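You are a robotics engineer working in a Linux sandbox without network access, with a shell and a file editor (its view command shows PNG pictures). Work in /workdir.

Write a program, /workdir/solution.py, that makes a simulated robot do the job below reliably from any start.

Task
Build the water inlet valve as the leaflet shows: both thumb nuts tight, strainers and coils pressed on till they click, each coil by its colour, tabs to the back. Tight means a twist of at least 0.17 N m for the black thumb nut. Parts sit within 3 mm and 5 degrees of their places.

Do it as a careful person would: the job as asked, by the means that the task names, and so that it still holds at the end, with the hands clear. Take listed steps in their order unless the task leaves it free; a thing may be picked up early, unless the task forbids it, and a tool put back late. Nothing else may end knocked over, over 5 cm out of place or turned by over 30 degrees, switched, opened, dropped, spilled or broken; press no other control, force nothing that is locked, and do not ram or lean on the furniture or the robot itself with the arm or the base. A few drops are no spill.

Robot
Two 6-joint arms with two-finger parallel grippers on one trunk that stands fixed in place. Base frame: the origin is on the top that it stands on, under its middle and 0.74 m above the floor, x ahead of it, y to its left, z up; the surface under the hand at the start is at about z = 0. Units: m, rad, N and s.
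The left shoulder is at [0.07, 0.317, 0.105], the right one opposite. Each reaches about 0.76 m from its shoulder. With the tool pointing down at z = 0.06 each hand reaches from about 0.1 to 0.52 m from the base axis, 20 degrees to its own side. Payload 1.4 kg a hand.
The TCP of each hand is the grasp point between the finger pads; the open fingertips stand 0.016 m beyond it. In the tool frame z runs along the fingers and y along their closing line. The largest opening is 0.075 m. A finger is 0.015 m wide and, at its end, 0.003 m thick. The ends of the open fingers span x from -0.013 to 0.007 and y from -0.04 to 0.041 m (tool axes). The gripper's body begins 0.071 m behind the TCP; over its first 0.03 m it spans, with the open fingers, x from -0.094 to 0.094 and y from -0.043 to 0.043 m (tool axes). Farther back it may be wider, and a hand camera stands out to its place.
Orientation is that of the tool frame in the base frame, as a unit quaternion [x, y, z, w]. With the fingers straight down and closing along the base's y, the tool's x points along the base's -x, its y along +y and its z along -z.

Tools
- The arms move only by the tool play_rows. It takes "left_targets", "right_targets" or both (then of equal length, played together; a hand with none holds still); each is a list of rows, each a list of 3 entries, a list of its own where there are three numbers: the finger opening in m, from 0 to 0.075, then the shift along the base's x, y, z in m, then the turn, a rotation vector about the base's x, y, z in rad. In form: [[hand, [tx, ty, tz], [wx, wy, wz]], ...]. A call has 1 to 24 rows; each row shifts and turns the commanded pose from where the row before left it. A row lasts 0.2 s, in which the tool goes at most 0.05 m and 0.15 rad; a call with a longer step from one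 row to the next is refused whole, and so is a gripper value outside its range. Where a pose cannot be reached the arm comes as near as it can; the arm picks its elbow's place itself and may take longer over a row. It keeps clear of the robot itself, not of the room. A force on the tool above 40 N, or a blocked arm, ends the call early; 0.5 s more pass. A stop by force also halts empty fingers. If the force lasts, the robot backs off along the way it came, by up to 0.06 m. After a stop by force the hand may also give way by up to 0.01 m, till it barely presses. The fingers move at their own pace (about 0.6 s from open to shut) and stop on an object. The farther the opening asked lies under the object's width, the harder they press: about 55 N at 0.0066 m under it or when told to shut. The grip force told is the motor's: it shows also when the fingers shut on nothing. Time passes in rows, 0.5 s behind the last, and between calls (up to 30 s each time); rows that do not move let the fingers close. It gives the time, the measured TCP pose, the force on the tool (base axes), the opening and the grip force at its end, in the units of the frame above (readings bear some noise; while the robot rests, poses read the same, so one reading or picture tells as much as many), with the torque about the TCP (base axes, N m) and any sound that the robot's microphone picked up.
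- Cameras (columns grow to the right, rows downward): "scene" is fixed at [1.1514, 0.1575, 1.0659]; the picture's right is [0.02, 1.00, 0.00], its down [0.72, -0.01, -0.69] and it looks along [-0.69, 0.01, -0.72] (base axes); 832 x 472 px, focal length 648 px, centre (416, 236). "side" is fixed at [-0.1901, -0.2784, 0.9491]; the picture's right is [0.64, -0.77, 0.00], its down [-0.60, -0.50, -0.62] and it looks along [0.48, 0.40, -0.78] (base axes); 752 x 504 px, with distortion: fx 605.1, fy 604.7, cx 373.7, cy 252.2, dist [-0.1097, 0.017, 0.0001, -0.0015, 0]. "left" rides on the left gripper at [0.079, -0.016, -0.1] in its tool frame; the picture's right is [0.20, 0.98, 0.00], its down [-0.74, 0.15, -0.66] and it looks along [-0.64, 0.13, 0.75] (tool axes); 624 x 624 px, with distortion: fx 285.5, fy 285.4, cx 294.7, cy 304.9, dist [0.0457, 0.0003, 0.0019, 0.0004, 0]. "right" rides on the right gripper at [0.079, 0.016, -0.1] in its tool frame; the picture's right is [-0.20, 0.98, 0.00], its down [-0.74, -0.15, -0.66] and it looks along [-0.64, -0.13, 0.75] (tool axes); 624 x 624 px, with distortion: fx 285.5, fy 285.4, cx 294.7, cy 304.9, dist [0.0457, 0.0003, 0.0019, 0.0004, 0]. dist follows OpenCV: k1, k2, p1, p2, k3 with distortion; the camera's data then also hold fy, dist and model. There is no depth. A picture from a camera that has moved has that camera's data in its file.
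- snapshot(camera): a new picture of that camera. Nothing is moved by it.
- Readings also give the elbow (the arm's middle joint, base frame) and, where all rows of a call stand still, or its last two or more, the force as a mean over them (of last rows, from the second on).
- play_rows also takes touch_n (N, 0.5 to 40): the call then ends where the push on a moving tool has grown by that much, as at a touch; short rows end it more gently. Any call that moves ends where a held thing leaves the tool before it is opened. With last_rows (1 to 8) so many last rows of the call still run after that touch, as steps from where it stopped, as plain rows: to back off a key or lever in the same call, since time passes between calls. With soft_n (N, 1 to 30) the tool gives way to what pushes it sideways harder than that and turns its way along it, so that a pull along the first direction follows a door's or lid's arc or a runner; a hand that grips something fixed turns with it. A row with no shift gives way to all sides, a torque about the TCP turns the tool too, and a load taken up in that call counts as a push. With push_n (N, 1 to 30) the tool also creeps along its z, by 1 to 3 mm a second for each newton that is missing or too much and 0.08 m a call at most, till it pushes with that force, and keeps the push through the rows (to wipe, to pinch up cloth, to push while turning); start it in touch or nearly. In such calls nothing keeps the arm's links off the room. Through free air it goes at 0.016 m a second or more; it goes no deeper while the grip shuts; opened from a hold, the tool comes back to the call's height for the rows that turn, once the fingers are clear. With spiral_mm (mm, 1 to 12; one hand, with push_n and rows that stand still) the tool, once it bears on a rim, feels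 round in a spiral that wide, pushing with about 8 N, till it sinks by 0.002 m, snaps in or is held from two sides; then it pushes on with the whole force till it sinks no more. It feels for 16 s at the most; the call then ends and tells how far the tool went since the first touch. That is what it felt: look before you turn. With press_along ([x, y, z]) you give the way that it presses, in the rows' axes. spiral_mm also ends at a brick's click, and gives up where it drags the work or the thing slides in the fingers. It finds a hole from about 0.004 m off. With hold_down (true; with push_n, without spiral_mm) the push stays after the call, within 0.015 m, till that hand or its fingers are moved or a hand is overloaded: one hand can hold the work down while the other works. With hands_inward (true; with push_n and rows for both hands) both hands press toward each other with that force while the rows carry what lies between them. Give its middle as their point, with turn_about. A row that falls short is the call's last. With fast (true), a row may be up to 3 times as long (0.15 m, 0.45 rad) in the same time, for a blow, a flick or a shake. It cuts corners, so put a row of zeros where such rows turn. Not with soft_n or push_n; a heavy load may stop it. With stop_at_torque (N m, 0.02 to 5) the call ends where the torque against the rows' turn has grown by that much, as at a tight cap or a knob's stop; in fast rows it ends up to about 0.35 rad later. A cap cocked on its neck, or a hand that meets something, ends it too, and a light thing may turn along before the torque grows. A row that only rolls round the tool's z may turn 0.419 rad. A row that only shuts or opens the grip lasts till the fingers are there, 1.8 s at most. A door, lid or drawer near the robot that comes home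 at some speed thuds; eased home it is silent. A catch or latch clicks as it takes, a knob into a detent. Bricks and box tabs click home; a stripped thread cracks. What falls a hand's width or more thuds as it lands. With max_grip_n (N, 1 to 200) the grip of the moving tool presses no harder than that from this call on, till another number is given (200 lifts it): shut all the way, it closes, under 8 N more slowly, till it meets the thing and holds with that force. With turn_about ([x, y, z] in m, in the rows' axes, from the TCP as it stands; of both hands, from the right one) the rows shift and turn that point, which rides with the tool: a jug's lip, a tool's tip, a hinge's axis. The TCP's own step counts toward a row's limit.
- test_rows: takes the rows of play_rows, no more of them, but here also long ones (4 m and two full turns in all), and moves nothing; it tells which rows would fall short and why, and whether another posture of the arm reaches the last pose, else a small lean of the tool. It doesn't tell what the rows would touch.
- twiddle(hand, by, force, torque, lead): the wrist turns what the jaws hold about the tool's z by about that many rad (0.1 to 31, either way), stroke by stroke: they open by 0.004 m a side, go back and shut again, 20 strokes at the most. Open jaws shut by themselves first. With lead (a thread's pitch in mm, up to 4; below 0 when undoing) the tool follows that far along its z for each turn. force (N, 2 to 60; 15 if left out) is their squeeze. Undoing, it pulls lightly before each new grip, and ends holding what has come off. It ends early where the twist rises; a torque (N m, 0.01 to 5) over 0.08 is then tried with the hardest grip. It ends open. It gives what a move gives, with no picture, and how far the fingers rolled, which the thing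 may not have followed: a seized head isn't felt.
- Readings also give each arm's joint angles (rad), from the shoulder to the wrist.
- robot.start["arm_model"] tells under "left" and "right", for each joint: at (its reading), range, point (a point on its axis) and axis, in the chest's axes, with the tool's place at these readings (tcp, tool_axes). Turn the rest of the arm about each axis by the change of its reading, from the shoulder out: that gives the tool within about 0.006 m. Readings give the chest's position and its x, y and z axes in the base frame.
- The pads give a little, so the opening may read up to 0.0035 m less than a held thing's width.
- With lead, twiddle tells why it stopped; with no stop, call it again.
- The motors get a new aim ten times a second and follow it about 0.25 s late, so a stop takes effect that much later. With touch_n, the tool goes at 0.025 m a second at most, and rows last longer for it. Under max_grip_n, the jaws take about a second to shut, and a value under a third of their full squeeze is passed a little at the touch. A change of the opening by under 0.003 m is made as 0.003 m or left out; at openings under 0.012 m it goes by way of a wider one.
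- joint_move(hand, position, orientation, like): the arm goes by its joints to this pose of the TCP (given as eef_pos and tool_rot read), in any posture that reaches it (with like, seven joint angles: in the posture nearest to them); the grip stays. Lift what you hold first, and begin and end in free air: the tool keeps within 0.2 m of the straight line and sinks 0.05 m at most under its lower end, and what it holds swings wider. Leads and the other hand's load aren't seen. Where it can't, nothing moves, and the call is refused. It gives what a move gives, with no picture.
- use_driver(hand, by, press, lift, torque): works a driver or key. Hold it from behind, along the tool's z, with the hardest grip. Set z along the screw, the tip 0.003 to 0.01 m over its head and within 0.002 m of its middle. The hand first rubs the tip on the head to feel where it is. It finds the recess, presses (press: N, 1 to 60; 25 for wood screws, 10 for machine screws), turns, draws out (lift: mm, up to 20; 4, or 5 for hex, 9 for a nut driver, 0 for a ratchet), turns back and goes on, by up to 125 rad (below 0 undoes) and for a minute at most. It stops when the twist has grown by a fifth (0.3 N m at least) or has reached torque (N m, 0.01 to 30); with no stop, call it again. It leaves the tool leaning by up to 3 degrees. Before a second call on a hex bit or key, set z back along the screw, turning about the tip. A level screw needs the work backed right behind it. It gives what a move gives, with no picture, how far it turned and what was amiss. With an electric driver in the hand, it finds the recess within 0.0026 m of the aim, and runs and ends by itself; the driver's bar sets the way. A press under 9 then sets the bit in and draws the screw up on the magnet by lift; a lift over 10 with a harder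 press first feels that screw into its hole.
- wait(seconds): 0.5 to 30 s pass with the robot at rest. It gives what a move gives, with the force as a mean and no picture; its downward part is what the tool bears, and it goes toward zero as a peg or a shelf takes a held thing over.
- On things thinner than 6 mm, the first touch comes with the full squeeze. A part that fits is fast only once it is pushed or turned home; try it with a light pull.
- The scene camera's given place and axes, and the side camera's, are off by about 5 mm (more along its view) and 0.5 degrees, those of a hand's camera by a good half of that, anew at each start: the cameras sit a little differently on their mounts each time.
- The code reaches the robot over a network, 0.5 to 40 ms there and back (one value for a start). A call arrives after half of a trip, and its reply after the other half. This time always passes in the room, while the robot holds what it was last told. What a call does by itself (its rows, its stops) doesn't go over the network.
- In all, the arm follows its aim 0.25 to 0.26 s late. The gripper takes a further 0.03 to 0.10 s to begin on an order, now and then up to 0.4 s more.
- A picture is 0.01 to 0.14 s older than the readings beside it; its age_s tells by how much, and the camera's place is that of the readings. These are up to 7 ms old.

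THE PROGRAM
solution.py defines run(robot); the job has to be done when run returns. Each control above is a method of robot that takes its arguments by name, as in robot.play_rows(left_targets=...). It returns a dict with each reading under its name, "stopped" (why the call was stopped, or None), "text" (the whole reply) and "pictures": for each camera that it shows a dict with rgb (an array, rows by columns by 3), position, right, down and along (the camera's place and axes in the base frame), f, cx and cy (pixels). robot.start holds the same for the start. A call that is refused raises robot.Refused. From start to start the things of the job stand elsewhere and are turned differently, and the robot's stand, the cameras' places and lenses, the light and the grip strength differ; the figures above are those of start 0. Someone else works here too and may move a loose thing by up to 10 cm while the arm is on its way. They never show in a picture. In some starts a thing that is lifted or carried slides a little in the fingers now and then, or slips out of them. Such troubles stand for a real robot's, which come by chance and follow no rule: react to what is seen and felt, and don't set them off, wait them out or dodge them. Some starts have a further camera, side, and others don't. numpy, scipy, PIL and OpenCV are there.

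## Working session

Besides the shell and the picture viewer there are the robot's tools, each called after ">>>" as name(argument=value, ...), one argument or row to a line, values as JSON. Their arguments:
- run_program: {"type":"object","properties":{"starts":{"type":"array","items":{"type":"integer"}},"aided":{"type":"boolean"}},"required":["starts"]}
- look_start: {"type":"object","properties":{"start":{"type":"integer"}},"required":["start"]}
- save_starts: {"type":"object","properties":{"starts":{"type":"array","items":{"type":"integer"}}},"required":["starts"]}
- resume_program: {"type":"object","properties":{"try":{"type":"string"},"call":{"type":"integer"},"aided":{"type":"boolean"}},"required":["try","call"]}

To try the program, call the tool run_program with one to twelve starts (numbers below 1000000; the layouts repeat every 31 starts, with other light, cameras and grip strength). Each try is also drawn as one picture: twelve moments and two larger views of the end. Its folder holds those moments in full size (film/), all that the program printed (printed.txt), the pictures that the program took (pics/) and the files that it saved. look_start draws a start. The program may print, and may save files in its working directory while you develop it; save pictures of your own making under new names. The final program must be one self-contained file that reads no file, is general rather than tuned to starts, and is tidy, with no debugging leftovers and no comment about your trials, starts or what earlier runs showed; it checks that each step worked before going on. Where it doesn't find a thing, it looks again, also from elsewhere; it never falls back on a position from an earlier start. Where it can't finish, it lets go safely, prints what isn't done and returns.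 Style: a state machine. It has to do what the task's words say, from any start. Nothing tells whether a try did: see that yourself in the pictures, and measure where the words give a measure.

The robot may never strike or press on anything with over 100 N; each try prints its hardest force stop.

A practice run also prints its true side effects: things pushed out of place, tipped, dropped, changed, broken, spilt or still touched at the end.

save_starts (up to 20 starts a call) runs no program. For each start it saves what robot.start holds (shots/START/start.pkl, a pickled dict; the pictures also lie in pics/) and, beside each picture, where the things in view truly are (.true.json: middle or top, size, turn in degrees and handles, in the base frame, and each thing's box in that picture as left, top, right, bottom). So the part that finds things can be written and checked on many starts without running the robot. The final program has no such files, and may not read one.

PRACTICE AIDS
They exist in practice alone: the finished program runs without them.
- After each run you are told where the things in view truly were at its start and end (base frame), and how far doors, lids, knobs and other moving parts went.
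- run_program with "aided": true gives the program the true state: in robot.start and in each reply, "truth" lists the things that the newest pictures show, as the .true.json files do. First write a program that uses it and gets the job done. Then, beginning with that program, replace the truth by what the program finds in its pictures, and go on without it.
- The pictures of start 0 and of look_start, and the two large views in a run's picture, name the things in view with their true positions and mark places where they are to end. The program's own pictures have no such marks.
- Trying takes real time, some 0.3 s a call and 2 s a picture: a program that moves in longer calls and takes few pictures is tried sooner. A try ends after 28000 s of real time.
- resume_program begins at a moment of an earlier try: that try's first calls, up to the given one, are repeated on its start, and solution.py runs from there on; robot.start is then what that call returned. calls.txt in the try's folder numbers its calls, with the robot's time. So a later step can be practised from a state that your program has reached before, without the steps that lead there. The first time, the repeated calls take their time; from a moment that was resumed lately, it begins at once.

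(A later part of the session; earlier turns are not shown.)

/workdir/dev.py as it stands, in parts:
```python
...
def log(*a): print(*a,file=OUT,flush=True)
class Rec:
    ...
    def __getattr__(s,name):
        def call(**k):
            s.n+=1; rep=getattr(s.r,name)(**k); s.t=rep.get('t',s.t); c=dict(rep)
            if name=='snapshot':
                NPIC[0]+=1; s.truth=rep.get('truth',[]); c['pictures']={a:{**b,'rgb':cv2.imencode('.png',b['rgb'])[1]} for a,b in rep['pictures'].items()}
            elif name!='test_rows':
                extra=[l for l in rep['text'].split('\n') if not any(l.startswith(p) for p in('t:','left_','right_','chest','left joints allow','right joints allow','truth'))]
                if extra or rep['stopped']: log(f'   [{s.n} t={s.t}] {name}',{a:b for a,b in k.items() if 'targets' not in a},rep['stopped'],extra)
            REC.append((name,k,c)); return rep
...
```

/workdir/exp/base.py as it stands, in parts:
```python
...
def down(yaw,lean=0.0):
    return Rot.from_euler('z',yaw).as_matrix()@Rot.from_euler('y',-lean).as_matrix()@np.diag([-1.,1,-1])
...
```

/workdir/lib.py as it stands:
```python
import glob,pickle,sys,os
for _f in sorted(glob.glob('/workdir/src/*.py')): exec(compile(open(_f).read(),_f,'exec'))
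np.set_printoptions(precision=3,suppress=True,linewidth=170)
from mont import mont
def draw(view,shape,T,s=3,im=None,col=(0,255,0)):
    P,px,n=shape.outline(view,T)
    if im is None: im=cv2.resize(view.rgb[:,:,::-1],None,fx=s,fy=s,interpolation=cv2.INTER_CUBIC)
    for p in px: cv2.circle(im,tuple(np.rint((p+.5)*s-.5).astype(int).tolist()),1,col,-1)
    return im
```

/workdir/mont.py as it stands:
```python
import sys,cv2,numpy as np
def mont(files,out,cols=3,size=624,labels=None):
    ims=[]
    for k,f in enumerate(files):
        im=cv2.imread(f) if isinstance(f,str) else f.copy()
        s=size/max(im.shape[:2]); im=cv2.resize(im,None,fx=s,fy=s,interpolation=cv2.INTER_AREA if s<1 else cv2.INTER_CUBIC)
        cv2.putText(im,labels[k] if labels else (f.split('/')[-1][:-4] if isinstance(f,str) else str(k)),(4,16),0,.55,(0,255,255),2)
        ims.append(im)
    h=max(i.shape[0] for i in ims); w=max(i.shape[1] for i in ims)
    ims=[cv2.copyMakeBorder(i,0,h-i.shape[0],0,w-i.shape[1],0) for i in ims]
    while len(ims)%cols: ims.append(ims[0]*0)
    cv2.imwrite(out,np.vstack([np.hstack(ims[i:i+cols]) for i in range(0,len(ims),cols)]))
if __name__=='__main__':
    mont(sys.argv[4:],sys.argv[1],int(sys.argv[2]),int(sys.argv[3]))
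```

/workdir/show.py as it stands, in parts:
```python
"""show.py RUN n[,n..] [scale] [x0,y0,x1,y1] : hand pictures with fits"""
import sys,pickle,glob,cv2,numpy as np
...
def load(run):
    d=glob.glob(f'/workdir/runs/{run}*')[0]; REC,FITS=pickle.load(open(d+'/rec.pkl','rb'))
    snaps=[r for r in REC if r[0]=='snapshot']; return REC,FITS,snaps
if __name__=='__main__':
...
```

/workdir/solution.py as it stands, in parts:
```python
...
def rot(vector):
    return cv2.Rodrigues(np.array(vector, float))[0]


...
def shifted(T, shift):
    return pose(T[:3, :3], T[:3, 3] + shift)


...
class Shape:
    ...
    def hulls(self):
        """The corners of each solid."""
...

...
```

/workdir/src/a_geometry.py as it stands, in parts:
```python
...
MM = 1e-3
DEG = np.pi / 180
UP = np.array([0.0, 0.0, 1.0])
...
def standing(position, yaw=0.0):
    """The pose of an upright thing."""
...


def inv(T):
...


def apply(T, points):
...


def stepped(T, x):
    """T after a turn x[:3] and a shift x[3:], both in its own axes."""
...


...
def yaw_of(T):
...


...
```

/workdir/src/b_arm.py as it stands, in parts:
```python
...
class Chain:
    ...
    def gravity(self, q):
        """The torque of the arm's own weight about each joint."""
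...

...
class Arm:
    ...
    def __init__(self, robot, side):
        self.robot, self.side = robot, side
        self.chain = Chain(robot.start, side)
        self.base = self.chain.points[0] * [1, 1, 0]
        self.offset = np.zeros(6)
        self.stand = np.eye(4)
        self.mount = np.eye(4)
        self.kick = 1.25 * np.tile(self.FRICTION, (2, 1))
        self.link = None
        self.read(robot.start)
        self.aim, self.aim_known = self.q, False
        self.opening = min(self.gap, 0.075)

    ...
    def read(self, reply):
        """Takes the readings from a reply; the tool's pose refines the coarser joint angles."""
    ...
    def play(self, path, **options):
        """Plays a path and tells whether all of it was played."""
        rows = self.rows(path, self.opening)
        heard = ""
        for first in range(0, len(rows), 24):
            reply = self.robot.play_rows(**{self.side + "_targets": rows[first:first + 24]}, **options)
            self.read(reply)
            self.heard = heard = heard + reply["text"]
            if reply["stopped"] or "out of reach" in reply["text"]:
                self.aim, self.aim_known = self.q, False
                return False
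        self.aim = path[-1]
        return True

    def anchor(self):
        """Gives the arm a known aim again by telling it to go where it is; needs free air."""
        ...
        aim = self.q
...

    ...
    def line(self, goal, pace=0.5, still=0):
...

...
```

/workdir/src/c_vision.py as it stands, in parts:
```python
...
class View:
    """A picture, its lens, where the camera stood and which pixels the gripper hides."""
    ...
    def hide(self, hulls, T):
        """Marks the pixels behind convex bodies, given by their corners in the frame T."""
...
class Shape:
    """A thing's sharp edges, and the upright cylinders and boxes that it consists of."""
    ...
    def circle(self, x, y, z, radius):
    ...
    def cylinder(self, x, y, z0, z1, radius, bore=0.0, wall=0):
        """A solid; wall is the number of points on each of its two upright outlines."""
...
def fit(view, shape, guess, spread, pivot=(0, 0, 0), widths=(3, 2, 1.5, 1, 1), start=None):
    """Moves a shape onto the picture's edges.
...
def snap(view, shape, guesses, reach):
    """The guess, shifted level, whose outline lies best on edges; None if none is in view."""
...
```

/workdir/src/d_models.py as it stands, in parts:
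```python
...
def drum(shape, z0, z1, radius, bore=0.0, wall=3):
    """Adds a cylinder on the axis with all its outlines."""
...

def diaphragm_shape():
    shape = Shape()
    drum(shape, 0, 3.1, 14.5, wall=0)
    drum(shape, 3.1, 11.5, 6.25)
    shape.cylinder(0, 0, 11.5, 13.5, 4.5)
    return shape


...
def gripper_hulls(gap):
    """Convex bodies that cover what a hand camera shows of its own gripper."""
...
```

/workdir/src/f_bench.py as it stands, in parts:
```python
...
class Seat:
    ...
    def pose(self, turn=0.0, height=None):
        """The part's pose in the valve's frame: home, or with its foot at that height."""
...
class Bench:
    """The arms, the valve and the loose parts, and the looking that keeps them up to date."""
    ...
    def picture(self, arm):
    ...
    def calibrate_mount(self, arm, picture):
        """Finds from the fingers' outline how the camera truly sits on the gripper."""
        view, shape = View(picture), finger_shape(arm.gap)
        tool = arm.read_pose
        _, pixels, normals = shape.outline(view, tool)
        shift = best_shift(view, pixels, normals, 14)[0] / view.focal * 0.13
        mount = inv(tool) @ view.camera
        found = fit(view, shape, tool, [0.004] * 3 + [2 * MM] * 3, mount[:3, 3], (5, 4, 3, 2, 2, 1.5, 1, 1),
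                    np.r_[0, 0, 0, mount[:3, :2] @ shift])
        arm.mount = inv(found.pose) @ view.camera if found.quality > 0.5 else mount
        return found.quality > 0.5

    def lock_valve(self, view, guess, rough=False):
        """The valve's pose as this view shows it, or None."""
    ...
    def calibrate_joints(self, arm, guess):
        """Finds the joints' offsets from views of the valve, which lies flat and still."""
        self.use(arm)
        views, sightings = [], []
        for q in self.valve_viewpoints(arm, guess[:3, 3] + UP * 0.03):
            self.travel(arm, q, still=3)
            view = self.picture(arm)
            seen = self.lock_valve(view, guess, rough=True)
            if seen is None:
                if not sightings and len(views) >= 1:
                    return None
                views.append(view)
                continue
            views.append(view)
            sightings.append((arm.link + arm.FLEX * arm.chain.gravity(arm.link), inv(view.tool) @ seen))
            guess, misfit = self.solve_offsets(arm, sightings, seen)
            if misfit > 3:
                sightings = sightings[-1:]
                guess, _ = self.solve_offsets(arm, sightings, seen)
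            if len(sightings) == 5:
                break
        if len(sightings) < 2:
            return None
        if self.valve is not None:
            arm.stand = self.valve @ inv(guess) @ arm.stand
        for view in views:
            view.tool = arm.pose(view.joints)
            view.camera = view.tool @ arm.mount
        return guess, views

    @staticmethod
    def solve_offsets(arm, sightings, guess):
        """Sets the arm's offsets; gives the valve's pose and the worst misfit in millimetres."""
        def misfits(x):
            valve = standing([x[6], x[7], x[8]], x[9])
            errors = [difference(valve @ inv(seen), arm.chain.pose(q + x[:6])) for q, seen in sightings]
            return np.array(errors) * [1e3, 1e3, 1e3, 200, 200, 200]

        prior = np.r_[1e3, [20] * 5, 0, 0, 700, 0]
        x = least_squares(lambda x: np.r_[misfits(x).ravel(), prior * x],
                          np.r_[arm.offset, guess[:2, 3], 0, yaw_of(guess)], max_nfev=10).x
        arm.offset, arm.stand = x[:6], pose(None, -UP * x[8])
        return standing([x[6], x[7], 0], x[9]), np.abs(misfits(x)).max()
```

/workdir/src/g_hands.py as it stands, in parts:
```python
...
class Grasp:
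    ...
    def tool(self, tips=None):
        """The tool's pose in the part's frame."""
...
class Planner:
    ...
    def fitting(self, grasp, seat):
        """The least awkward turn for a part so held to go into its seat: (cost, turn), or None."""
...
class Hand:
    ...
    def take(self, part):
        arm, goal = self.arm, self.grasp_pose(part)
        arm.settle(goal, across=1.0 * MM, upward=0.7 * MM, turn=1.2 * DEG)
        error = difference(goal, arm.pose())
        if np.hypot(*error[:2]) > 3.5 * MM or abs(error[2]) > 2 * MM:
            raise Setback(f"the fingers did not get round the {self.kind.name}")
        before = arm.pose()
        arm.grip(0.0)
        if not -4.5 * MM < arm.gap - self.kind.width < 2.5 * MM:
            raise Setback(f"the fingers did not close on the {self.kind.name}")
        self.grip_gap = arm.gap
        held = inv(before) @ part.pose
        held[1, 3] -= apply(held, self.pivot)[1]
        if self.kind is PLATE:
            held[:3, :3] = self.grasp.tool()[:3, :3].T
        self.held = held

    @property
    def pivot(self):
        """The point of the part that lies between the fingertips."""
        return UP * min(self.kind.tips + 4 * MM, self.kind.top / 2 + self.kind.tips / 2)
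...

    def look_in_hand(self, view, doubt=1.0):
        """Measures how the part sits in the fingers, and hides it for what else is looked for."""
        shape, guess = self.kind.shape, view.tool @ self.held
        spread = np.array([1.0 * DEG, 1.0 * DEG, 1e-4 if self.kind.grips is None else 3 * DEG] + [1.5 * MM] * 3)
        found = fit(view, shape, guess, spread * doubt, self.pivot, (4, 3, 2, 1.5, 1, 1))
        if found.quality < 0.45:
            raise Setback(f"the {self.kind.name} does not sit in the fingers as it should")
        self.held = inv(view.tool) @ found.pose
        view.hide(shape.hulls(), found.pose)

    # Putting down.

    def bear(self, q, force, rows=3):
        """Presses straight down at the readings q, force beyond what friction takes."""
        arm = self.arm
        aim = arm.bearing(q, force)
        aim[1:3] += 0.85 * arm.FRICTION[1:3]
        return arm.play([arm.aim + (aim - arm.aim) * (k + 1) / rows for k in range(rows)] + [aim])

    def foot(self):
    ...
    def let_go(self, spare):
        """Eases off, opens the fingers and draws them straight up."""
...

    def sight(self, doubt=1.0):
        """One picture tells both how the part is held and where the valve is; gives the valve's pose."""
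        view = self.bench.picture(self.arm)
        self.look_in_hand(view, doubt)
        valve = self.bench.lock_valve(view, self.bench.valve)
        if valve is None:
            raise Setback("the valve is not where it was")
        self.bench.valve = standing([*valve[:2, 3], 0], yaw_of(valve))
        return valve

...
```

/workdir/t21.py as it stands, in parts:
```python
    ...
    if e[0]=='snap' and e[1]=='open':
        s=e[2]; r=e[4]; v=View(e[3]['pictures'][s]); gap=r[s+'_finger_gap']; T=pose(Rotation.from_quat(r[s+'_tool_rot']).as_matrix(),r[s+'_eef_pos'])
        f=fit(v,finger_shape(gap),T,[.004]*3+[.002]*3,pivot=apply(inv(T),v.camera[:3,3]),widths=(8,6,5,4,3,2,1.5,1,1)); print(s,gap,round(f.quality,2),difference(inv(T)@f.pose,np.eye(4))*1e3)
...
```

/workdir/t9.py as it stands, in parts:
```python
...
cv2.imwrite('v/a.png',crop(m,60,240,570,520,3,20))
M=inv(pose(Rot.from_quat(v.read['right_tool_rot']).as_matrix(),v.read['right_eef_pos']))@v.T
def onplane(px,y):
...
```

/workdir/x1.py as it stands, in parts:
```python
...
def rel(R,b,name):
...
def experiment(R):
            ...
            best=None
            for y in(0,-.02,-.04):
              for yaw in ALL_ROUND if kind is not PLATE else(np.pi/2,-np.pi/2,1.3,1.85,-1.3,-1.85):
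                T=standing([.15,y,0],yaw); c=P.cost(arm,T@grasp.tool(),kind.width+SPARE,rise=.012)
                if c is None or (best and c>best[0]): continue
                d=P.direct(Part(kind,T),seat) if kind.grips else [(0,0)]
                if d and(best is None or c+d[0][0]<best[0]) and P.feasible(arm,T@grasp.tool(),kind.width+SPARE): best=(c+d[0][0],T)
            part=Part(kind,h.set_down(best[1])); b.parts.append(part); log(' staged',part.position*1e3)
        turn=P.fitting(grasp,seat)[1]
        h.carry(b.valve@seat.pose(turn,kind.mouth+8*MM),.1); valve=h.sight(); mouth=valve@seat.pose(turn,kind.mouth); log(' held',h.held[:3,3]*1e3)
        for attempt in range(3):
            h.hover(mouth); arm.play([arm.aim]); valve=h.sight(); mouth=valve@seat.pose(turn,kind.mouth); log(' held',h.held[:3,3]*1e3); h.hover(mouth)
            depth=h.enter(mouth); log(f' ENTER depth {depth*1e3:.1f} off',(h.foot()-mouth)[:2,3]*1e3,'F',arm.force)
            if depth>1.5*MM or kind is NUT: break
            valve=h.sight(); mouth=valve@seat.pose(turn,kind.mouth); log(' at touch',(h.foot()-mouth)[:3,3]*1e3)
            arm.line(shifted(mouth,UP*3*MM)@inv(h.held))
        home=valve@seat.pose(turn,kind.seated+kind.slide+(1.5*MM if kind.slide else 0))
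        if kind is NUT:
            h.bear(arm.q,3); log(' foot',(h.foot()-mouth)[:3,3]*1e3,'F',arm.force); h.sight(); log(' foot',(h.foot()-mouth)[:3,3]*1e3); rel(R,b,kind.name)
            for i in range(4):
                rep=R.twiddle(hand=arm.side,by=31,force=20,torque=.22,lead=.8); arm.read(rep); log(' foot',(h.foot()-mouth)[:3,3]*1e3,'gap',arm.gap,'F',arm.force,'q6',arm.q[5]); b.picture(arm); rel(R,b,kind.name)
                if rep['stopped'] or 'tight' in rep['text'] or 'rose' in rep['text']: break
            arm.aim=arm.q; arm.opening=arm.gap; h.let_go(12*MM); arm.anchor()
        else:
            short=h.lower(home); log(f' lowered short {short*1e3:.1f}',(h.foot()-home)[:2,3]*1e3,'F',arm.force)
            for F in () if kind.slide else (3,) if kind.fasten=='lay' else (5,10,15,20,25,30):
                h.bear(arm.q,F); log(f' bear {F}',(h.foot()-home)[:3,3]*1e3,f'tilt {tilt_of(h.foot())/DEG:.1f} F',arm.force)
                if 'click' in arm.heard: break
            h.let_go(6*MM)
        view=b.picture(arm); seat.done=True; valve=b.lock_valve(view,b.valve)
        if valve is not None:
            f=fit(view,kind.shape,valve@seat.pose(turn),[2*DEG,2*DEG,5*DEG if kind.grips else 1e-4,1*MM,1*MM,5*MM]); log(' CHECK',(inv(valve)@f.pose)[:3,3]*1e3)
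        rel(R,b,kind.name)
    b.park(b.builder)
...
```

View /workdir/v/s.png

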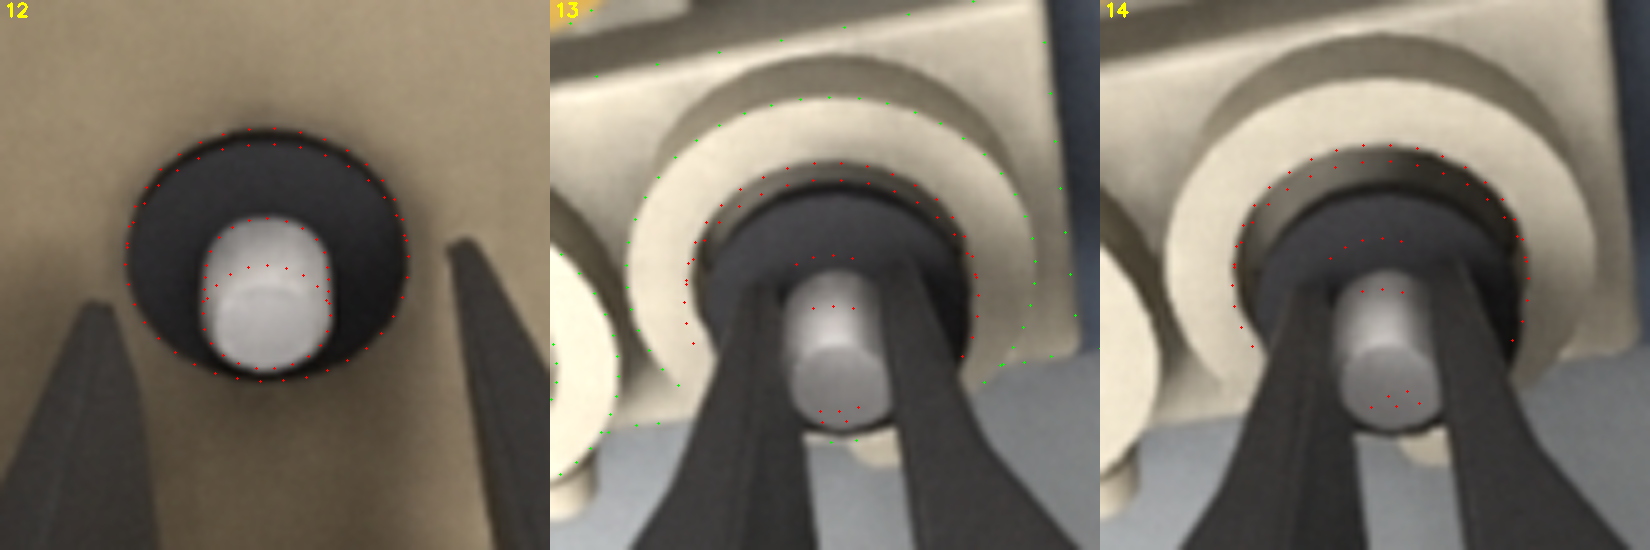

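```bash
cd /workdir && cat > rp.py <<'E'
exec(open('/workdir/lib.py').read())
from show import load
class Fake:
    def __init__(s,st): s.start=st
def replay(run):
    """yields (n, side, View(with read camera), last reply) for each snapshot"""
    REC,FITS,S=load(run); st=REC[0][2]; b=Bench(Fake(st))
    for a in b.arms: b.calibrate_mount(a,st['pictures'][a.side])
    out={}; n=0
    for name,k,r in REC[1:]:
        if name=='snapshot':
            n+=1; side,p=list(r['pictures'].items())[0]; v=View({**p,'rgb':cv2.imdecode(p['rgb'],1)})
            v.truth=r.get('truth'); v.side=side
            if side in('left','right'):
                a=b.arms[side=='right']; v.joints=a.link.copy(); v.q=a.q.copy(); v.gap=a.gap; v.arm=a
            out[n]=v
        elif name!='test_rows':
            for a in b.arms:
                if a.side+'_eef_pos' in r: a.read(r)
    return b,out,REC
def place(v):
    v.tool=v.arm.pose(v.joints); v.camera=v.tool@v.arm.mount; v.hidden[:]=0; v.hide(gripper_hulls(v.gap),v.tool); return v
E
cat > t24.py <<'E'
exec(open('rp.py').read())
b,V,REC=replay('011_start23'); a=b.arms[1]; a.offset=np.array([0,-.18,-.97,-2.66,0,-2.12])*DEG
for i,(n,k,r) in enumerate(REC):
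    if n=='play_rows' and 28<i<56 and 'right_targets' in k: print(i,len(k['right_targets']),r['t'],r['right_eef_pos'],r['right_joint angles'],r['right_wrist_force'],r['right_finger_gap'],r['right_gripper_force'])
    if n=='snapshot' and i>28: print(i,'snap',[(t['centre'],t.get('tilt')) for t in r['truth'] if t['name']=='diaphragm'])
def sh(r0,r1,r2,z2):
    s=Shape(); drum(s,0,3.1,r0,wall=0); s.cylinder(0,0,3.1,11.5,r1,0,3); s.circle(0,0,3.1,r1); s.cylinder(0,0,11.5,z2,r2); s.circle(0,0,z2,r2); return s
for n,g in((11,[.27022,.13796,.00139]),(12,[.27034,.13871,.00193]),(13,[.2668,-.0437,.048]),(14,[.268,-.0418,.043])):
    v=place(V[n]); 
    for S in(sh(14.5,6.25,5.5,13.5),sh(14.25,6.1,5.5,13.5)):
        G=snap(v,S,[standing(g)],10); f=fit(v,S,G,[.7*DEG,.7*DEG,1e-4,5*MM,5*MM,3*MM],widths=(2,2,1.5,1,1)); print(n,f.quality,f.count,f.pose[:3,3]*1e3,(inv(v.tool)@f.pose)[:3,3]*1e3,v.tool[:3,3]*1e3)
E
python t24.py
```

```text
31 24 75.0 [0.3932, -0.0621, 0.1441] [0.731, 0.475, 0.0, 1.164, 1.391, 1.585, -1.367] [-6.8, -6.4, -5.8] 0.0322 0.0
32 18 79.2 [0.2648, 0.1234, 0.0602] [1.208, 0.815, 0.0, 0.935, 1.429, 1.571, -1.897] [-4.1, -10.7, -2.6] 0.0322 0.1
33 snap [([0.124, 0.221, 0.007], 0), ([0.256, 0.21, 0.011], 0), ([0.256, 0.14, 0.011], 0)]
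34 5 80.8 [0.2646, 0.1219, 0.0473] [1.21, 0.815, 0.0, 0.988, 1.386, 1.571, -1.897] [-3.0, -6.6, -0.2] 0.0322 0.0
35 7 82.8 [0.2646, 0.1236, 0.0325] [1.21, 0.815, 0.0, 1.047, 1.319, 1.571, -1.897] [-1.9, -4.3, 0.1] 0.0322 0.0
36 snap [([0.124, 0.221, 0.007], 0), ([0.256, 0.21, 0.011], 0), ([0.256, 0.14, 0.011], 0)]
37 3 84.1 [0.2645, 0.1279, 0.031] [1.21, 0.819, 0.0, 1.047, 1.302, 1.562, -1.897] [-0.8, -0.9, 1.6] 0.0322 0.1
38 3 85.2 [0.2634, 0.1263, 0.0277] [1.211, 0.826, 0.0, 1.047, 1.307, 1.562, -1.897] [-0.3, -3.1, 0.1] 0.0322 0.1
39 3 86.4 [0.264, 0.1261, 0.0278] [1.211, 0.826, 0.0, 1.047, 1.307, 1.569, -1.897] [-1.0, -2.7, 0.0] 0.0322 0.0
40 3 87.6 [0.2647, 0.1248, 0.0226] [1.211, 0.838, 0.0, 1.047, 1.307, 1.574, -1.897] [0.0, 0.4, 0.2] 0.0322 0.0
41 3 88.8 [0.2644, 0.1251, 0.0228] [1.211, 0.836, 0.0, 1.049, 1.306, 1.573, -1.897] [1.8, 5.5, 1.3] 0.0322 0.0
42 3 90.0 [0.2635, 0.1253, 0.0228] [1.213, 0.836, 0.0, 1.049, 1.306, 1.573, -1.897] [2.0, 2.0, 0.9] 0.0322 0.0
43 3 91.2 [0.2652, 0.1249, 0.0234] [1.213, 0.836, 0.0, 1.047, 1.306, 1.583, -1.897] [1.5, 2.4, -0.7] 0.0322 0.1
44 3 92.3 [0.2643, 0.1253, 0.0231] [1.213, 0.836, 0.0, 1.049, 1.306, 1.574, -1.897] [1.9, 5.5, 0.5] 0.0322 0.1
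45 3 93.5 [0.2642, 0.1253, 0.0231] [1.213, 0.836, 0.0, 1.049, 1.306, 1.574, -1.897] [1.2, 5.7, 0.4] 0.0322 0.0
46 3 94.6 [0.2643, 0.1256, 0.0247] [1.213, 0.833, 0.0, 1.047, 1.306, 1.574, -1.897] [0.7, 1.2, -0.3] 0.0322 0.0
47 1 95.6 [0.2647, 0.1254, 0.0245] [1.213, 0.833, 0.0, 1.047, 1.307, 1.574, -1.897] [0.3, -0.2, -0.2] 0.0102 49.8
48 24 101.0 [0.2595, -0.0525, 0.1197] [0.916, 0.407, 0.0, 1.368, 1.431, 1.567, -0.178] [4.6, 7.2, 2.5] 0.0102 49.9
49 9 103.4 [0.2558, -0.0538, 0.0721] [0.92, 0.405, 0.0, 1.559, 1.244, 1.567, -0.162] [0.2, -1.1, -0.3] 0.0102 50.5
50 snap [([0.124, 0.221, 0.007], 0), ([0.256, 0.21, 0.011], 0), ([0.252, -0.042, 0.057], 0)]
51 3 104.6 [0.2572, -0.0511, 0.0674] [0.922, 0.419, 0.0, 1.559, 1.229, 1.567, -0.162] [0.0, 0.6, -0.4] 0.0102 50.3
52 3 105.8 [0.2581, -0.0505, 0.0671] [0.92, 0.419, 0.0, 1.557, 1.225, 1.567, -0.162] [-0.3, 0.3, 1.0] 0.0102 50.7
53 1 106.5 [0.258, -0.0505, 0.0672] [0.92, 0.419, 0.0, 1.557, 1.225, 1.567, -0.162] [-0.4, -0.4, 0.4] 0.0102 49.9
54 snap [([0.124, 0.221, 0.007], 0), ([0.256, 0.21, 0.011], 0), ([0.255, -0.038, 0.052], 0)]
11 0.8282918606663375 91 [270.013 138.007   0.944] [-1.264 -1.436 57.752] [271.128 136.298  58.692]
11 0.8466996945530973 89 [271.291 137.733   3.309] [ 0.02  -1.177 55.389] [271.128 136.298  58.692]
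12 0.8038246574909067 91 [270.094 138.763   1.479] [-0.794 -2.108 29.493] [270.808 136.512  30.964]
12 0.7884639237975553 89 [271.403 138.476   3.474] [ 0.521 -1.833 27.501] [270.808 136.512  30.964]
13 0.5141128487294144 53 [266.739 -43.808  48.529] [-0.449 -0.63  21.282] [266.191 -43.72   69.818]
13 0.4832298717015489 54 [267.747 -42.415  44.034] [-2.203 -0.951 25.752] [266.191 -43.72   69.818]
14 0.47879059796538154 56 [268.189 -41.632  42.432] [ 1.029 -0.391 22.478] [268.465 -40.411  64.902]
14 0.5068898724905504 54 [267.095 -43.093  42.631] [ 2.822 -0.043 22.296] [268.465 -40.411  64.902]
```

```bash
cd /workdir && python - <<'E'
s=open('src/f_bench.py').read()
old=s[s.index("    @staticmethod\n    def solve_offsets"):]
new='''    @staticmethod
    def solve_offsets(arm, sightings, guess):
        """Sets the arm's offsets; gives the valve's pose and the worst misfit in pixels."""
        marks = np.array([(x, y, z) for x in (-90, 90) for y, z in ((-50, 10), (15, 45), (50, 10))]) * MM

        def pixels(valve):
            p = apply(inv(arm.mount) @ valve, marks)
            return 285 * p[:, :2] / p[:, 2:]

        def misfits(x):
            valve = standing(x[6:9], x[9])
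            return np.array([pixels(inv(arm.chain.pose(q + x[:6])) @ valve) - pixels(seen) for q, seen in sightings])

        prior = np.r_[1e3, [20] * 5, 0, 0, 700, 0]
        x = least_squares(lambda x: np.r_[0.5 * misfits(x).ravel(), prior * x],
                          np.r_[arm.offset, guess[:2, 3], 0, yaw_of(guess)], max_nfev=10).x
        arm.offset, arm.stand = x[:6], pose(None, -UP * x[8])
        return standing([x[6], x[7], 0], x[9]), np.abs(misfits(x)).max()
'''
s=s.replace(old,new).replace("if misfit > 3:","if misfit > 5:")
open('src/f_bench.py','w').write(s)
s=open('src/d_models.py').read()
s=s.replace('''    drum(shape, 0, 3.1, 14.5, wall=0)
    drum(shape, 3.1, 11.5, 6.25)
    shape.cylinder(0, 0, 11.5, 13.5, 4.5)
''','''    drum(shape, 0, 3.1, 14.3, wall=0)
    shape.cylinder(0, 0, 3.1, 11.5, 6.1, wall=3)
    shape.circle(0, 0, 3.1, 6.1)
    shape.cylinder(0, 0, 11.5, 13.5, 5.5)
    shape.circle(0, 0, 13.5, 5.5)
''')
open('src/d_models.py','w').write(s)
E
cat > t25.py <<'E'
exec(open('rp.py').read())
b,V,REC=replay('011_start11'); 
W=standing([.241,.197,0],24*DEG)
for a,ns in((b.arms[0],range(1,6)),(b.arms[1],range(6,14))):
    S=[]; g=W
    for n in ns:
        v=place(V[n]); seen=b.lock_valve(v,g,rough=True); S.append((v.joints+a.FLEX*a.chain.gravity(v.joints),inv(v.tool)@seen)); g,m=b.solve_offsets(a,S,standing([*seen[:2,3],0],yaw_of(seen)))
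        print(n,a.offset/DEG,g[:3,3]*1e3,yaw_of(g)/DEG,round(m,2))
E
python t25.py
```

```text
1 [ 0.    -0.362 -0.52  -1.518  0.48  -0.001] [247.591 194.326   0.   ] 26.193541687792003 0.14
2 [ 0.    -1.39   0.621 -2.043  0.232 -0.892] [246.07  195.788   0.   ] 25.246526071885445 0.99
3 [-0.    -1.085  0.326 -1.84  -0.074 -1.685] [245.913 195.633   0.   ] 24.45845602568263 1.87
4 [ 0.    -1.233  0.471 -1.906 -0.019 -1.55 ] [245.619 195.435   0.   ] 24.56916955129481 2.52
5 [-0.    -1.307  0.661 -1.978 -0.064 -1.719] [245.229 195.804   0.   ] 24.37371461156731 2.82
6 [ 0.     0.01   0.144  0.407  0.481 -0.123] [238.78  198.854   0.   ] 25.808559755979044 0.16
7 [ 0.     0.728 -0.656  0.232  0.025  1.673] [240.688 204.587   0.   ] 24.021224281950715 0.72
8 [ 0.     1.029 -1.266  0.904  0.399  2.109] [242.239 202.272   0.   ] 23.572886453780672 1.44
9 [ 0.    -0.025  1.014 -0.74  -0.46   1.608] [236.438 204.01    0.   ] 24.28383420799804 2.52
10 [ 0.    -0.345  1.344 -0.784 -0.68   1.716] [234.876 203.819   0.   ] 24.196309402438857 2.77
11 [-0.    -0.572  1.732 -0.975 -0.779  1.568] [233.913 203.376   0.   ] 24.390772952646564 3.06
12 [ 0.    -0.439  1.475 -0.783 -0.794  1.518] [233.396 202.811   0.   ] 24.46048123602128 2.9
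13 [ 0.    -0.387  1.333 -0.698 -0.699  1.573] [234.286 202.741   0.   ] 24.32255050102942 3.02
```

```bash
cd /workdir && cat > t25.py <<'E'
exec(open('rp.py').read())
marks = np.array([(x, y, z) for x in (-90, 90) for y, z in ((-50, 10), (15, 45), (50, 10))]) * MM
def solve(arm,S,guess,mr,mt,show=False):
    def pixels(T):
        p=apply(T,marks); return 285*p[:,:2]/p[:,2:]
    def mis(x):
        valve=standing(x[6:9],x[9]); M=stepped(pose(None,[0,0,-.01]),x[10:16])@pose(None,[0,0,.01])@arm.mount
        return np.array([pixels(inv(arm.chain.pose(q+x[:6])@M)@valve)-pixels(inv(arm.mount)@seen) for q,seen in S])
    prior=np.r_[1e3,[20]*5,0,0,700,0,[1/mr]*3,[1/mt]*3]
    x=least_squares(lambda x:np.r_[1.0*mis(x).ravel(),prior*x],np.r_[arm.offset,guess[:2,3],0,yaw_of(guess),np.zeros(6)]).x
    m=mis(x); print('  off',x[:6]/DEG,'valve',x[6:9]*1e3,'mount',x[10:13]/DEG,x[13:]*1e3,'rms',round(m.std(),2),'max',round(np.abs(m).max(),2))
    if show: print(m.mean(1).ravel())
for run,W,sets in(('011_start11',standing([.241,.197,0],24*DEG),((0,range(1,6)),(1,range(6,14)))),('011_start23',standing([.29,-.073,0],-26*DEG),((1,range(1,6)),(0,range(6,11))))):
  b,V,REC=replay(run)
  for k,ns in sets:
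    a=b.arms[k]; S=[]; g=W
    for n in ns:
        v=place(V[n]); seen=b.lock_valve(v,g,rough=True); S.append((v.joints+a.FLEX*a.chain.gravity(v.joints),inv(v.tool)@seen)); g,m=b.solve_offsets(a,S,standing([*seen[:2,3],0],yaw_of(seen)))
    print(run,a.side)
    solve(a,S,g,1e-5,1e-6,1); solve(a,S,g,.3*DEG,1e-6); solve(a,S,g,.3*DEG,.5*MM); solve(a,S,g,.5*DEG,2*MM,1)
E
python t25.py
```

```text
011_start11 left
  off [ 0.    -1.305  0.713 -2.025 -0.064 -1.729] valve [245.229 195.821  -0.516] mount [-0.  0. -0.] [ 0.  0. -0.] rms 0.95 max 2.83
[-0.986  0.252 -0.031  0.115  0.141  0.256  1.809 -0.832  0.161 -0.523]
  off [ 0.    -1.256  0.401 -1.736  0.239 -1.185] valve [245.233 197.333   0.29 ] mount [-0.334  0.283 -0.073] [ 0.  0. -0.] rms 0.63 max 1.82
  off [-0.    -1.114  0.321 -1.711  0.251 -1.127] valve [245.282 197.431   0.304] mount [-0.331  0.111 -0.018] [ 0.498  0.112 -0.331] rms 0.57 max 1.65
  off [ 0.    -1.101  0.693 -1.988  0.201 -1.231] valve [244.806 197.606  -0.168] mount [-0.369 -0.033  0.041] [ 0.6   -0.078 -1.647] rms 0.53 max 1.48
[-0.568 -0.338 -0.167  0.12   0.104  0.305  0.722 -0.12   0.121  0.232]
011_start11 right
  off [ 0.    -0.474  1.313 -0.65  -0.72   1.597] valve [234.158 202.693   1.192] mount [0. 0. 0.] [ 0. -0. -0.] rms 1.07 max 3.05
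[ 0.683 -0.352 -0.681  0.346 -1.387 -0.755 -0.265 -0.294  0.158  1.064  0.595 -1.256 -1.109  0.911  0.736  0.362]
  off [ 0.    -0.604  0.988 -0.139 -0.745  2.037] valve [235.124 201.28    1.097] mount [ 0.381  0.334 -0.056] [ 0.  0. -0.] rms 0.94 max 2.27
  off [ 0.    -0.467  0.877 -0.021 -0.651  2.009] valve [235.32  200.124   1.131] mount [ 0.424  0.086 -0.019] [ 1.126  0.151 -0.636] rms 0.84 max 2.18
  off [-0.    -0.22   0.724  0.137 -0.495  1.984] valve [236.026 198.41    1.355] mount [ 0.522 -0.277  0.046] [ 2.384  0.305 -2.132] rms 0.76 max 2.07
[-0.076  0.311 -0.588  0.364  0.373 -0.59  -0.09   0.045  0.367  0.331  0.892 -0.781 -1.488  0.549  0.369  0.101]
011_start23 right
  off [ 0.     0.008 -1.923 -2.283  0.002 -1.409] valve [304.847 -72.406   3.431] mount [-0.  0. -0.] [ 0.  0. -0.] rms 1.36 max 3.77
[ 1.978 -0.284  0.242 -0.598  0.715 -1.218 -0.569 -1.011 -2.599 -0.378]
  off [ 0.    -0.391 -0.932 -2.805 -0.015 -1.136] valve [303.638 -75.011  -0.195] mount [ 0.198  0.599 -0.019] [ 0.  0. -0.] rms 0.54 max 1.28
  off [ 0.    -0.526 -0.7   -2.914  0.01  -1.154] valve [303.409 -75.693  -0.239] mount [ 0.225  0.401 -0.   ] [ 0.671 -0.046 -0.349] rms 0.46 max 1.3
  off [ 0.    -0.58  -0.393 -3.138  0.046 -1.118] valve [303.446 -76.292  -0.45 ] mount [ 0.256  0.246 -0.025] [ 1.011 -0.19  -1.331] rms 0.42 max 1.23
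[ 0.432 -0.151  0.024 -0.27   0.432  0.241 -0.548  0.321 -0.369 -0.06 ]
011_start23 left
  off [ 0.    -0.645  0.307 -1.797  0.195 -0.279] valve [295.186 -74.583   1.195] mount [-0.  0. -0.] [ 0.  0. -0.] rms 1.13 max 3.44
[-0.873 -0.764  0.5    0.648  1.066  0.026  1.761 -0.827 -0.884 -0.054]
  off [ 0.    -0.345 -0.631 -1.032  0.152 -0.15 ] valve [294.301 -74.27    1.072] mount [-0.162  0.56  -0.006] [ 0.  0. -0.] rms 0.59 max 1.47
  off [ 0.    -0.468 -0.227 -1.282  0.184 -0.132] valve [293.938 -73.671   0.387] mount [-0.14   0.277 -0.013] [ 0.978  0.051 -0.453] rms 0.36 max 0.92
  off [-0.    -0.609  0.285 -1.566  0.259 -0.044] valve [293.747 -72.395   0.001] mount [-0.146  0.07  -0.013] [ 1.349  0.287 -1.755] rms 0.25 max 0.63
[ 0.167  0.03  -0.023  0.128  0.153 -0.25   0.118  0.032 -0.36   0.164]
```

```bash
cd /workdir && python - <<'E'
s=open('src/f_bench.py').read()
old=s[s.index("    @staticmethod\n    def solve_offsets"):]
new='''    @staticmethod
    def solve_offsets(arm, sightings, guess):
        """Sets the arm's offsets and the camera's turn about the fingers; gives the valve's pose
        and the worst misfit in pixels."""
        marks = np.array([(x, y, z) for x in (-90, 90) for y, z in ((-50, 10), (15, 45), (50, 10))]) * MM

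        def pixels(valve):
            p = apply(valve, marks)
            return 285 * p[:, :2] / p[:, 2:]

        def mount(x):
            return pose(rot(x[10:]), -UP * 10 * MM) @ shifted(arm.fingers_mount, UP * 10 * MM)

        def misfits(x):
            valve = standing(x[6:9], x[9])
            return np.array([pixels(inv(arm.chain.pose(q + x[:6]) @ mount(x)) @ valve) - pixels(seen)
                             for q, seen in sightings])

        prior = np.r_[1e3, [25] * 5, 0, 0, 700, 0, [170] * 3]
        x = least_squares(lambda x: np.r_[0.6 * misfits(x).ravel(), prior * x],
                          np.r_[arm.offset, guess[:2, 3], 0, yaw_of(guess), 0, 0, 0], max_nfev=10).x
        arm.offset, arm.stand, arm.mount = x[:6], pose(None, -UP * x[8]), mount(x)
        return standing([x[6], x[7], 0], x[9]), np.abs(misfits(x)).max()
'''
s=s.replace(old,new).replace("inv(view.tool) @ seen))","inv(view.camera) @ seen))")
s=s.replace("arm.mount = inv(found.pose) @ view.camera if","arm.mount = arm.fingers_mount = inv(found.pose) @ view.camera if")
open('src/f_bench.py','w').write(s)
s=open('src/b_arm.py').read()
s=s.replace("self.mount = np.eye(4)","self.mount = self.fingers_mount = np.eye(4)")
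open('src/b_arm.py','w').write(s)
s=open('src/g_hands.py').read()
old=s[s.index("    def look_in_hand("):s.index("    # Putting down.")]
new='''    def look_in_hand(self, view, reach=0):
        """Measures how the part sits in the fingers, and hides it for what else is looked for."""
        shape, guess = self.kind.shape, view.tool @ self.held
        spread = np.array([1.0 * DEG, 1.0 * DEG, 1e-4 if self.kind.grips is None else 3 * DEG] + [1.5 * MM] * 3)
        if reach:
            found = fit(view, shape, snap(view, shape, [guess], reach), spread, self.pivot, (2, 1.5, 1, 1))
            self.held = inv(view.tool) @ found.pose
        else:
            found = fit(view, shape, guess, spread / 3, self.pivot, (1, 1))
        view.hide(shape.hulls(), view.tool @ self.held)

'''
s=s.replace(old,new).replace("def sight(self, doubt=1.0):","def sight(self):").replace("self.look_in_hand(view, doubt)","self.look_in_hand(view)")
s=s.replace('''        self.held = held

''','''        self.held = held
        arm.line(shifted(arm.pose(), UP * 25 * MM), still=2)
        self.look_in_hand(self.bench.picture(arm), 7)

''')
open('src/g_hands.py','w').write(s)
s=open('x1.py').read()
s=s.replace("for attempt in range(3):","for attempt in range(2):")
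s=s.replace('''            valve=h.sight(); mouth=valve@seat.pose(turn,kind.mouth); log(' at touch',(h.foot()-mouth)[:3,3]*1e3)
            arm.line(shifted(mouth,UP*3*MM)@inv(h.held))
''','''            valve=h.sight(); mouth=valve@seat.pose(turn,kind.mouth); log(' at touch',(h.foot()-mouth)[:3,3]*1e3); rel(R,b,kind.name)
            if attempt==0:
                ray=h.foot()[:3,3]-(arm.pose()@arm.mount)[:3,3]; h.held=inv(arm.pose())@shifted(h.foot(),ray*(mouth[2,3]-h.foot()[2,3])/ray[2]); log(' corrected',(h.foot()-mouth)[:3,3]*1e3)
                arm.line(shifted(mouth,UP*3*MM)@inv(h.held))
            else:
                rep=R.play_rows(**{arm.side+'_targets':[[0,[0,0,0],[0,0,0]]]*2},push_n=8,spiral_mm=2.5); arm.read(rep); arm.aim=arm.q; log(' SPIRAL',(h.foot()-mouth)[:3,3]*1e3); b.picture(arm); rel(R,b,kind.name); spir=True
''')
s=s.replace("        turn=P.fitting(grasp,seat)[1]\n","        turn=P.fitting(grasp,seat)[1]; spir=False\n")
s=s.replace("            h.let_go(6*MM)\n","            h.let_go(5*MM)\n            if spir: arm.anchor()\n")
open('x1.py','w').write(s)
E
cat src/*.py dev.py x1.py > solution.py; python -c "import solution"; rm -f log.txt
```

```text
(no output)
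```

>>> run_program(
  starts=[11,23],
  aided=true,
)

```text
start 11: the program ran to its end; ended at 166 s after 106 calls; force stops 0; side effects: valve tray a is still touched; picture: runs/012_start11/film.png
truly, at the start (base frame, m): valve body middle [0.241, 0.197, 0.033], turned 24.0 degrees; diaphragm middle [0.223, 0.528, 0.011], turned -143.0 degrees; guide tube middle [0.326, 0.53, 0.027], turned -90.0 degrees; diaphragm middle [0.256, 0.46, 0.011], turned -90.0 degrees; guide tube middle [0.326, 0.46, 0.027], turned -90.0 degrees; diaphragm middle [0.256, 0.39, 0.011], turned -90.0 degrees; guide tube middle [0.326, 0.39, 0.027], turned -90.0 degrees; clamp plate middle [0.354, -0.1, 0.018], turned -90.0 degrees; black thumb nut middle [0.421, -0.04, 0.011], turned -90.0 degrees; strainer middle [0.396, 0.475, 0.013], turned -90.0 degrees; black thumb nut middle [0.421, -0.12, 0.011], turned -90.0 degrees; strainer middle [0.396, 0.405, 0.013], turned -90.0 degrees; red coil middle [0.26, -0.1, 0.019], turned -90.0 degrees; white coil middle [0.26, -0.172, 0.019], turned -90.0 degrees; blue coil middle [0.26, -0.028, 0.019], turned -90.0 degrees; coil tray middle [0.334, -0.1, 0.008], turned -90.0 degrees
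truly, at the end (base frame, m): valve body middle [0.241, 0.197, 0.033], turned 24.0 degrees; diaphragm middle [0.223, 0.528, 0.011], turned -143.0 degrees; guide tube middle [0.326, 0.53, 0.027], turned -90.0 degrees; diaphragm middle [0.234, 0.21, 0.04], turned 174.0 degrees; guide tube middle [0.326, 0.46, 0.027], turned -90.0 degrees; diaphragm middle [0.192, 0.191, 0.04], turned -171.0 degrees; guide tube middle [0.326, 0.39, 0.027], turned -90.0 degrees; clamp plate middle [0.354, -0.1, 0.018], turned -90.0 degrees; black thumb nut middle [0.421, -0.04, 0.011], turned -90.0 degrees; strainer middle [0.396, 0.475, 0.013], turned -90.0 degrees; black thumb nut middle [0.421, -0.12, 0.011], turned -90.0 degrees; strainer middle [0.396, 0.405, 0.013], turned -90.0 degrees; red coil middle [0.26, -0.1, 0.019], turned -90.0 degrees; white coil middle [0.26, -0.172, 0.019], turned -90.0 degrees; blue coil middle [0.26, -0.028, 0.019], turned -90.0 degrees; seal tray middle [0.334, 0.46, 0.007], turned -90.0 degrees
 1288, in experiment
    h.take(part); b.parts.remove(part); log(' gap',arm.gap,'held',h.held[:3,3]*1e3)
    ~~~~~~^^^^^^
  File "solution.py", line 1104, in take
    raise Setback(f"the fingers did not get round the {self.kind.name}")
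<run_path>.Setback: the fingers did not get round the diaphragm

start 23: the program ran to its end; ended at 1180 s after 784 calls; force stops 1, the hardest at 44 N; side effects: none; picture: runs/012_start23/film.png
truly, at the start (base frame, m): valve body middle [0.29, -0.073, 0.033], turned -26.0 degrees; diaphragm middle [0.124, 0.221, 0.007], turned -11.0 degrees; guide tube middle [0.326, 0.28, 0.027], turned -90.0 degrees; diaphragm middle [0.256, 0.21, 0.011], turned -90.0 degrees; guide tube middle [0.326, 0.21, 0.027], turned -90.0 degrees; diaphragm middle [0.256, 0.14, 0.011], turned -90.0 degrees; guide tube middle [0.326, 0.14, 0.027], turned -90.0 degrees; clamp plate middle [0.354, -0.35, 0.018], turned -90.0 degrees; black thumb nut middle [0.421, -0.29, 0.011], turned -90.0 degrees; strainer middle [0.396, 0.225, 0.013], turned -90.0 degrees; black thumb nut middle [0.421, -0.37, 0.011], turned -90.0 degrees; strainer middle [0.396, 0.155, 0.013], turned -90.0 degrees; red coil middle [0.239, -0.368, 0.019], turned -48.0 degrees; white coil middle [0.269, -0.458, 0.019], turned -15.0 degrees; blue coil middle [0.26, -0.278, 0.019], turned -90.0 degrees; coil tray middle [0.334, -0.35, 0.008], turned -90.0 degrees
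truly, at the end (base frame, m):
```

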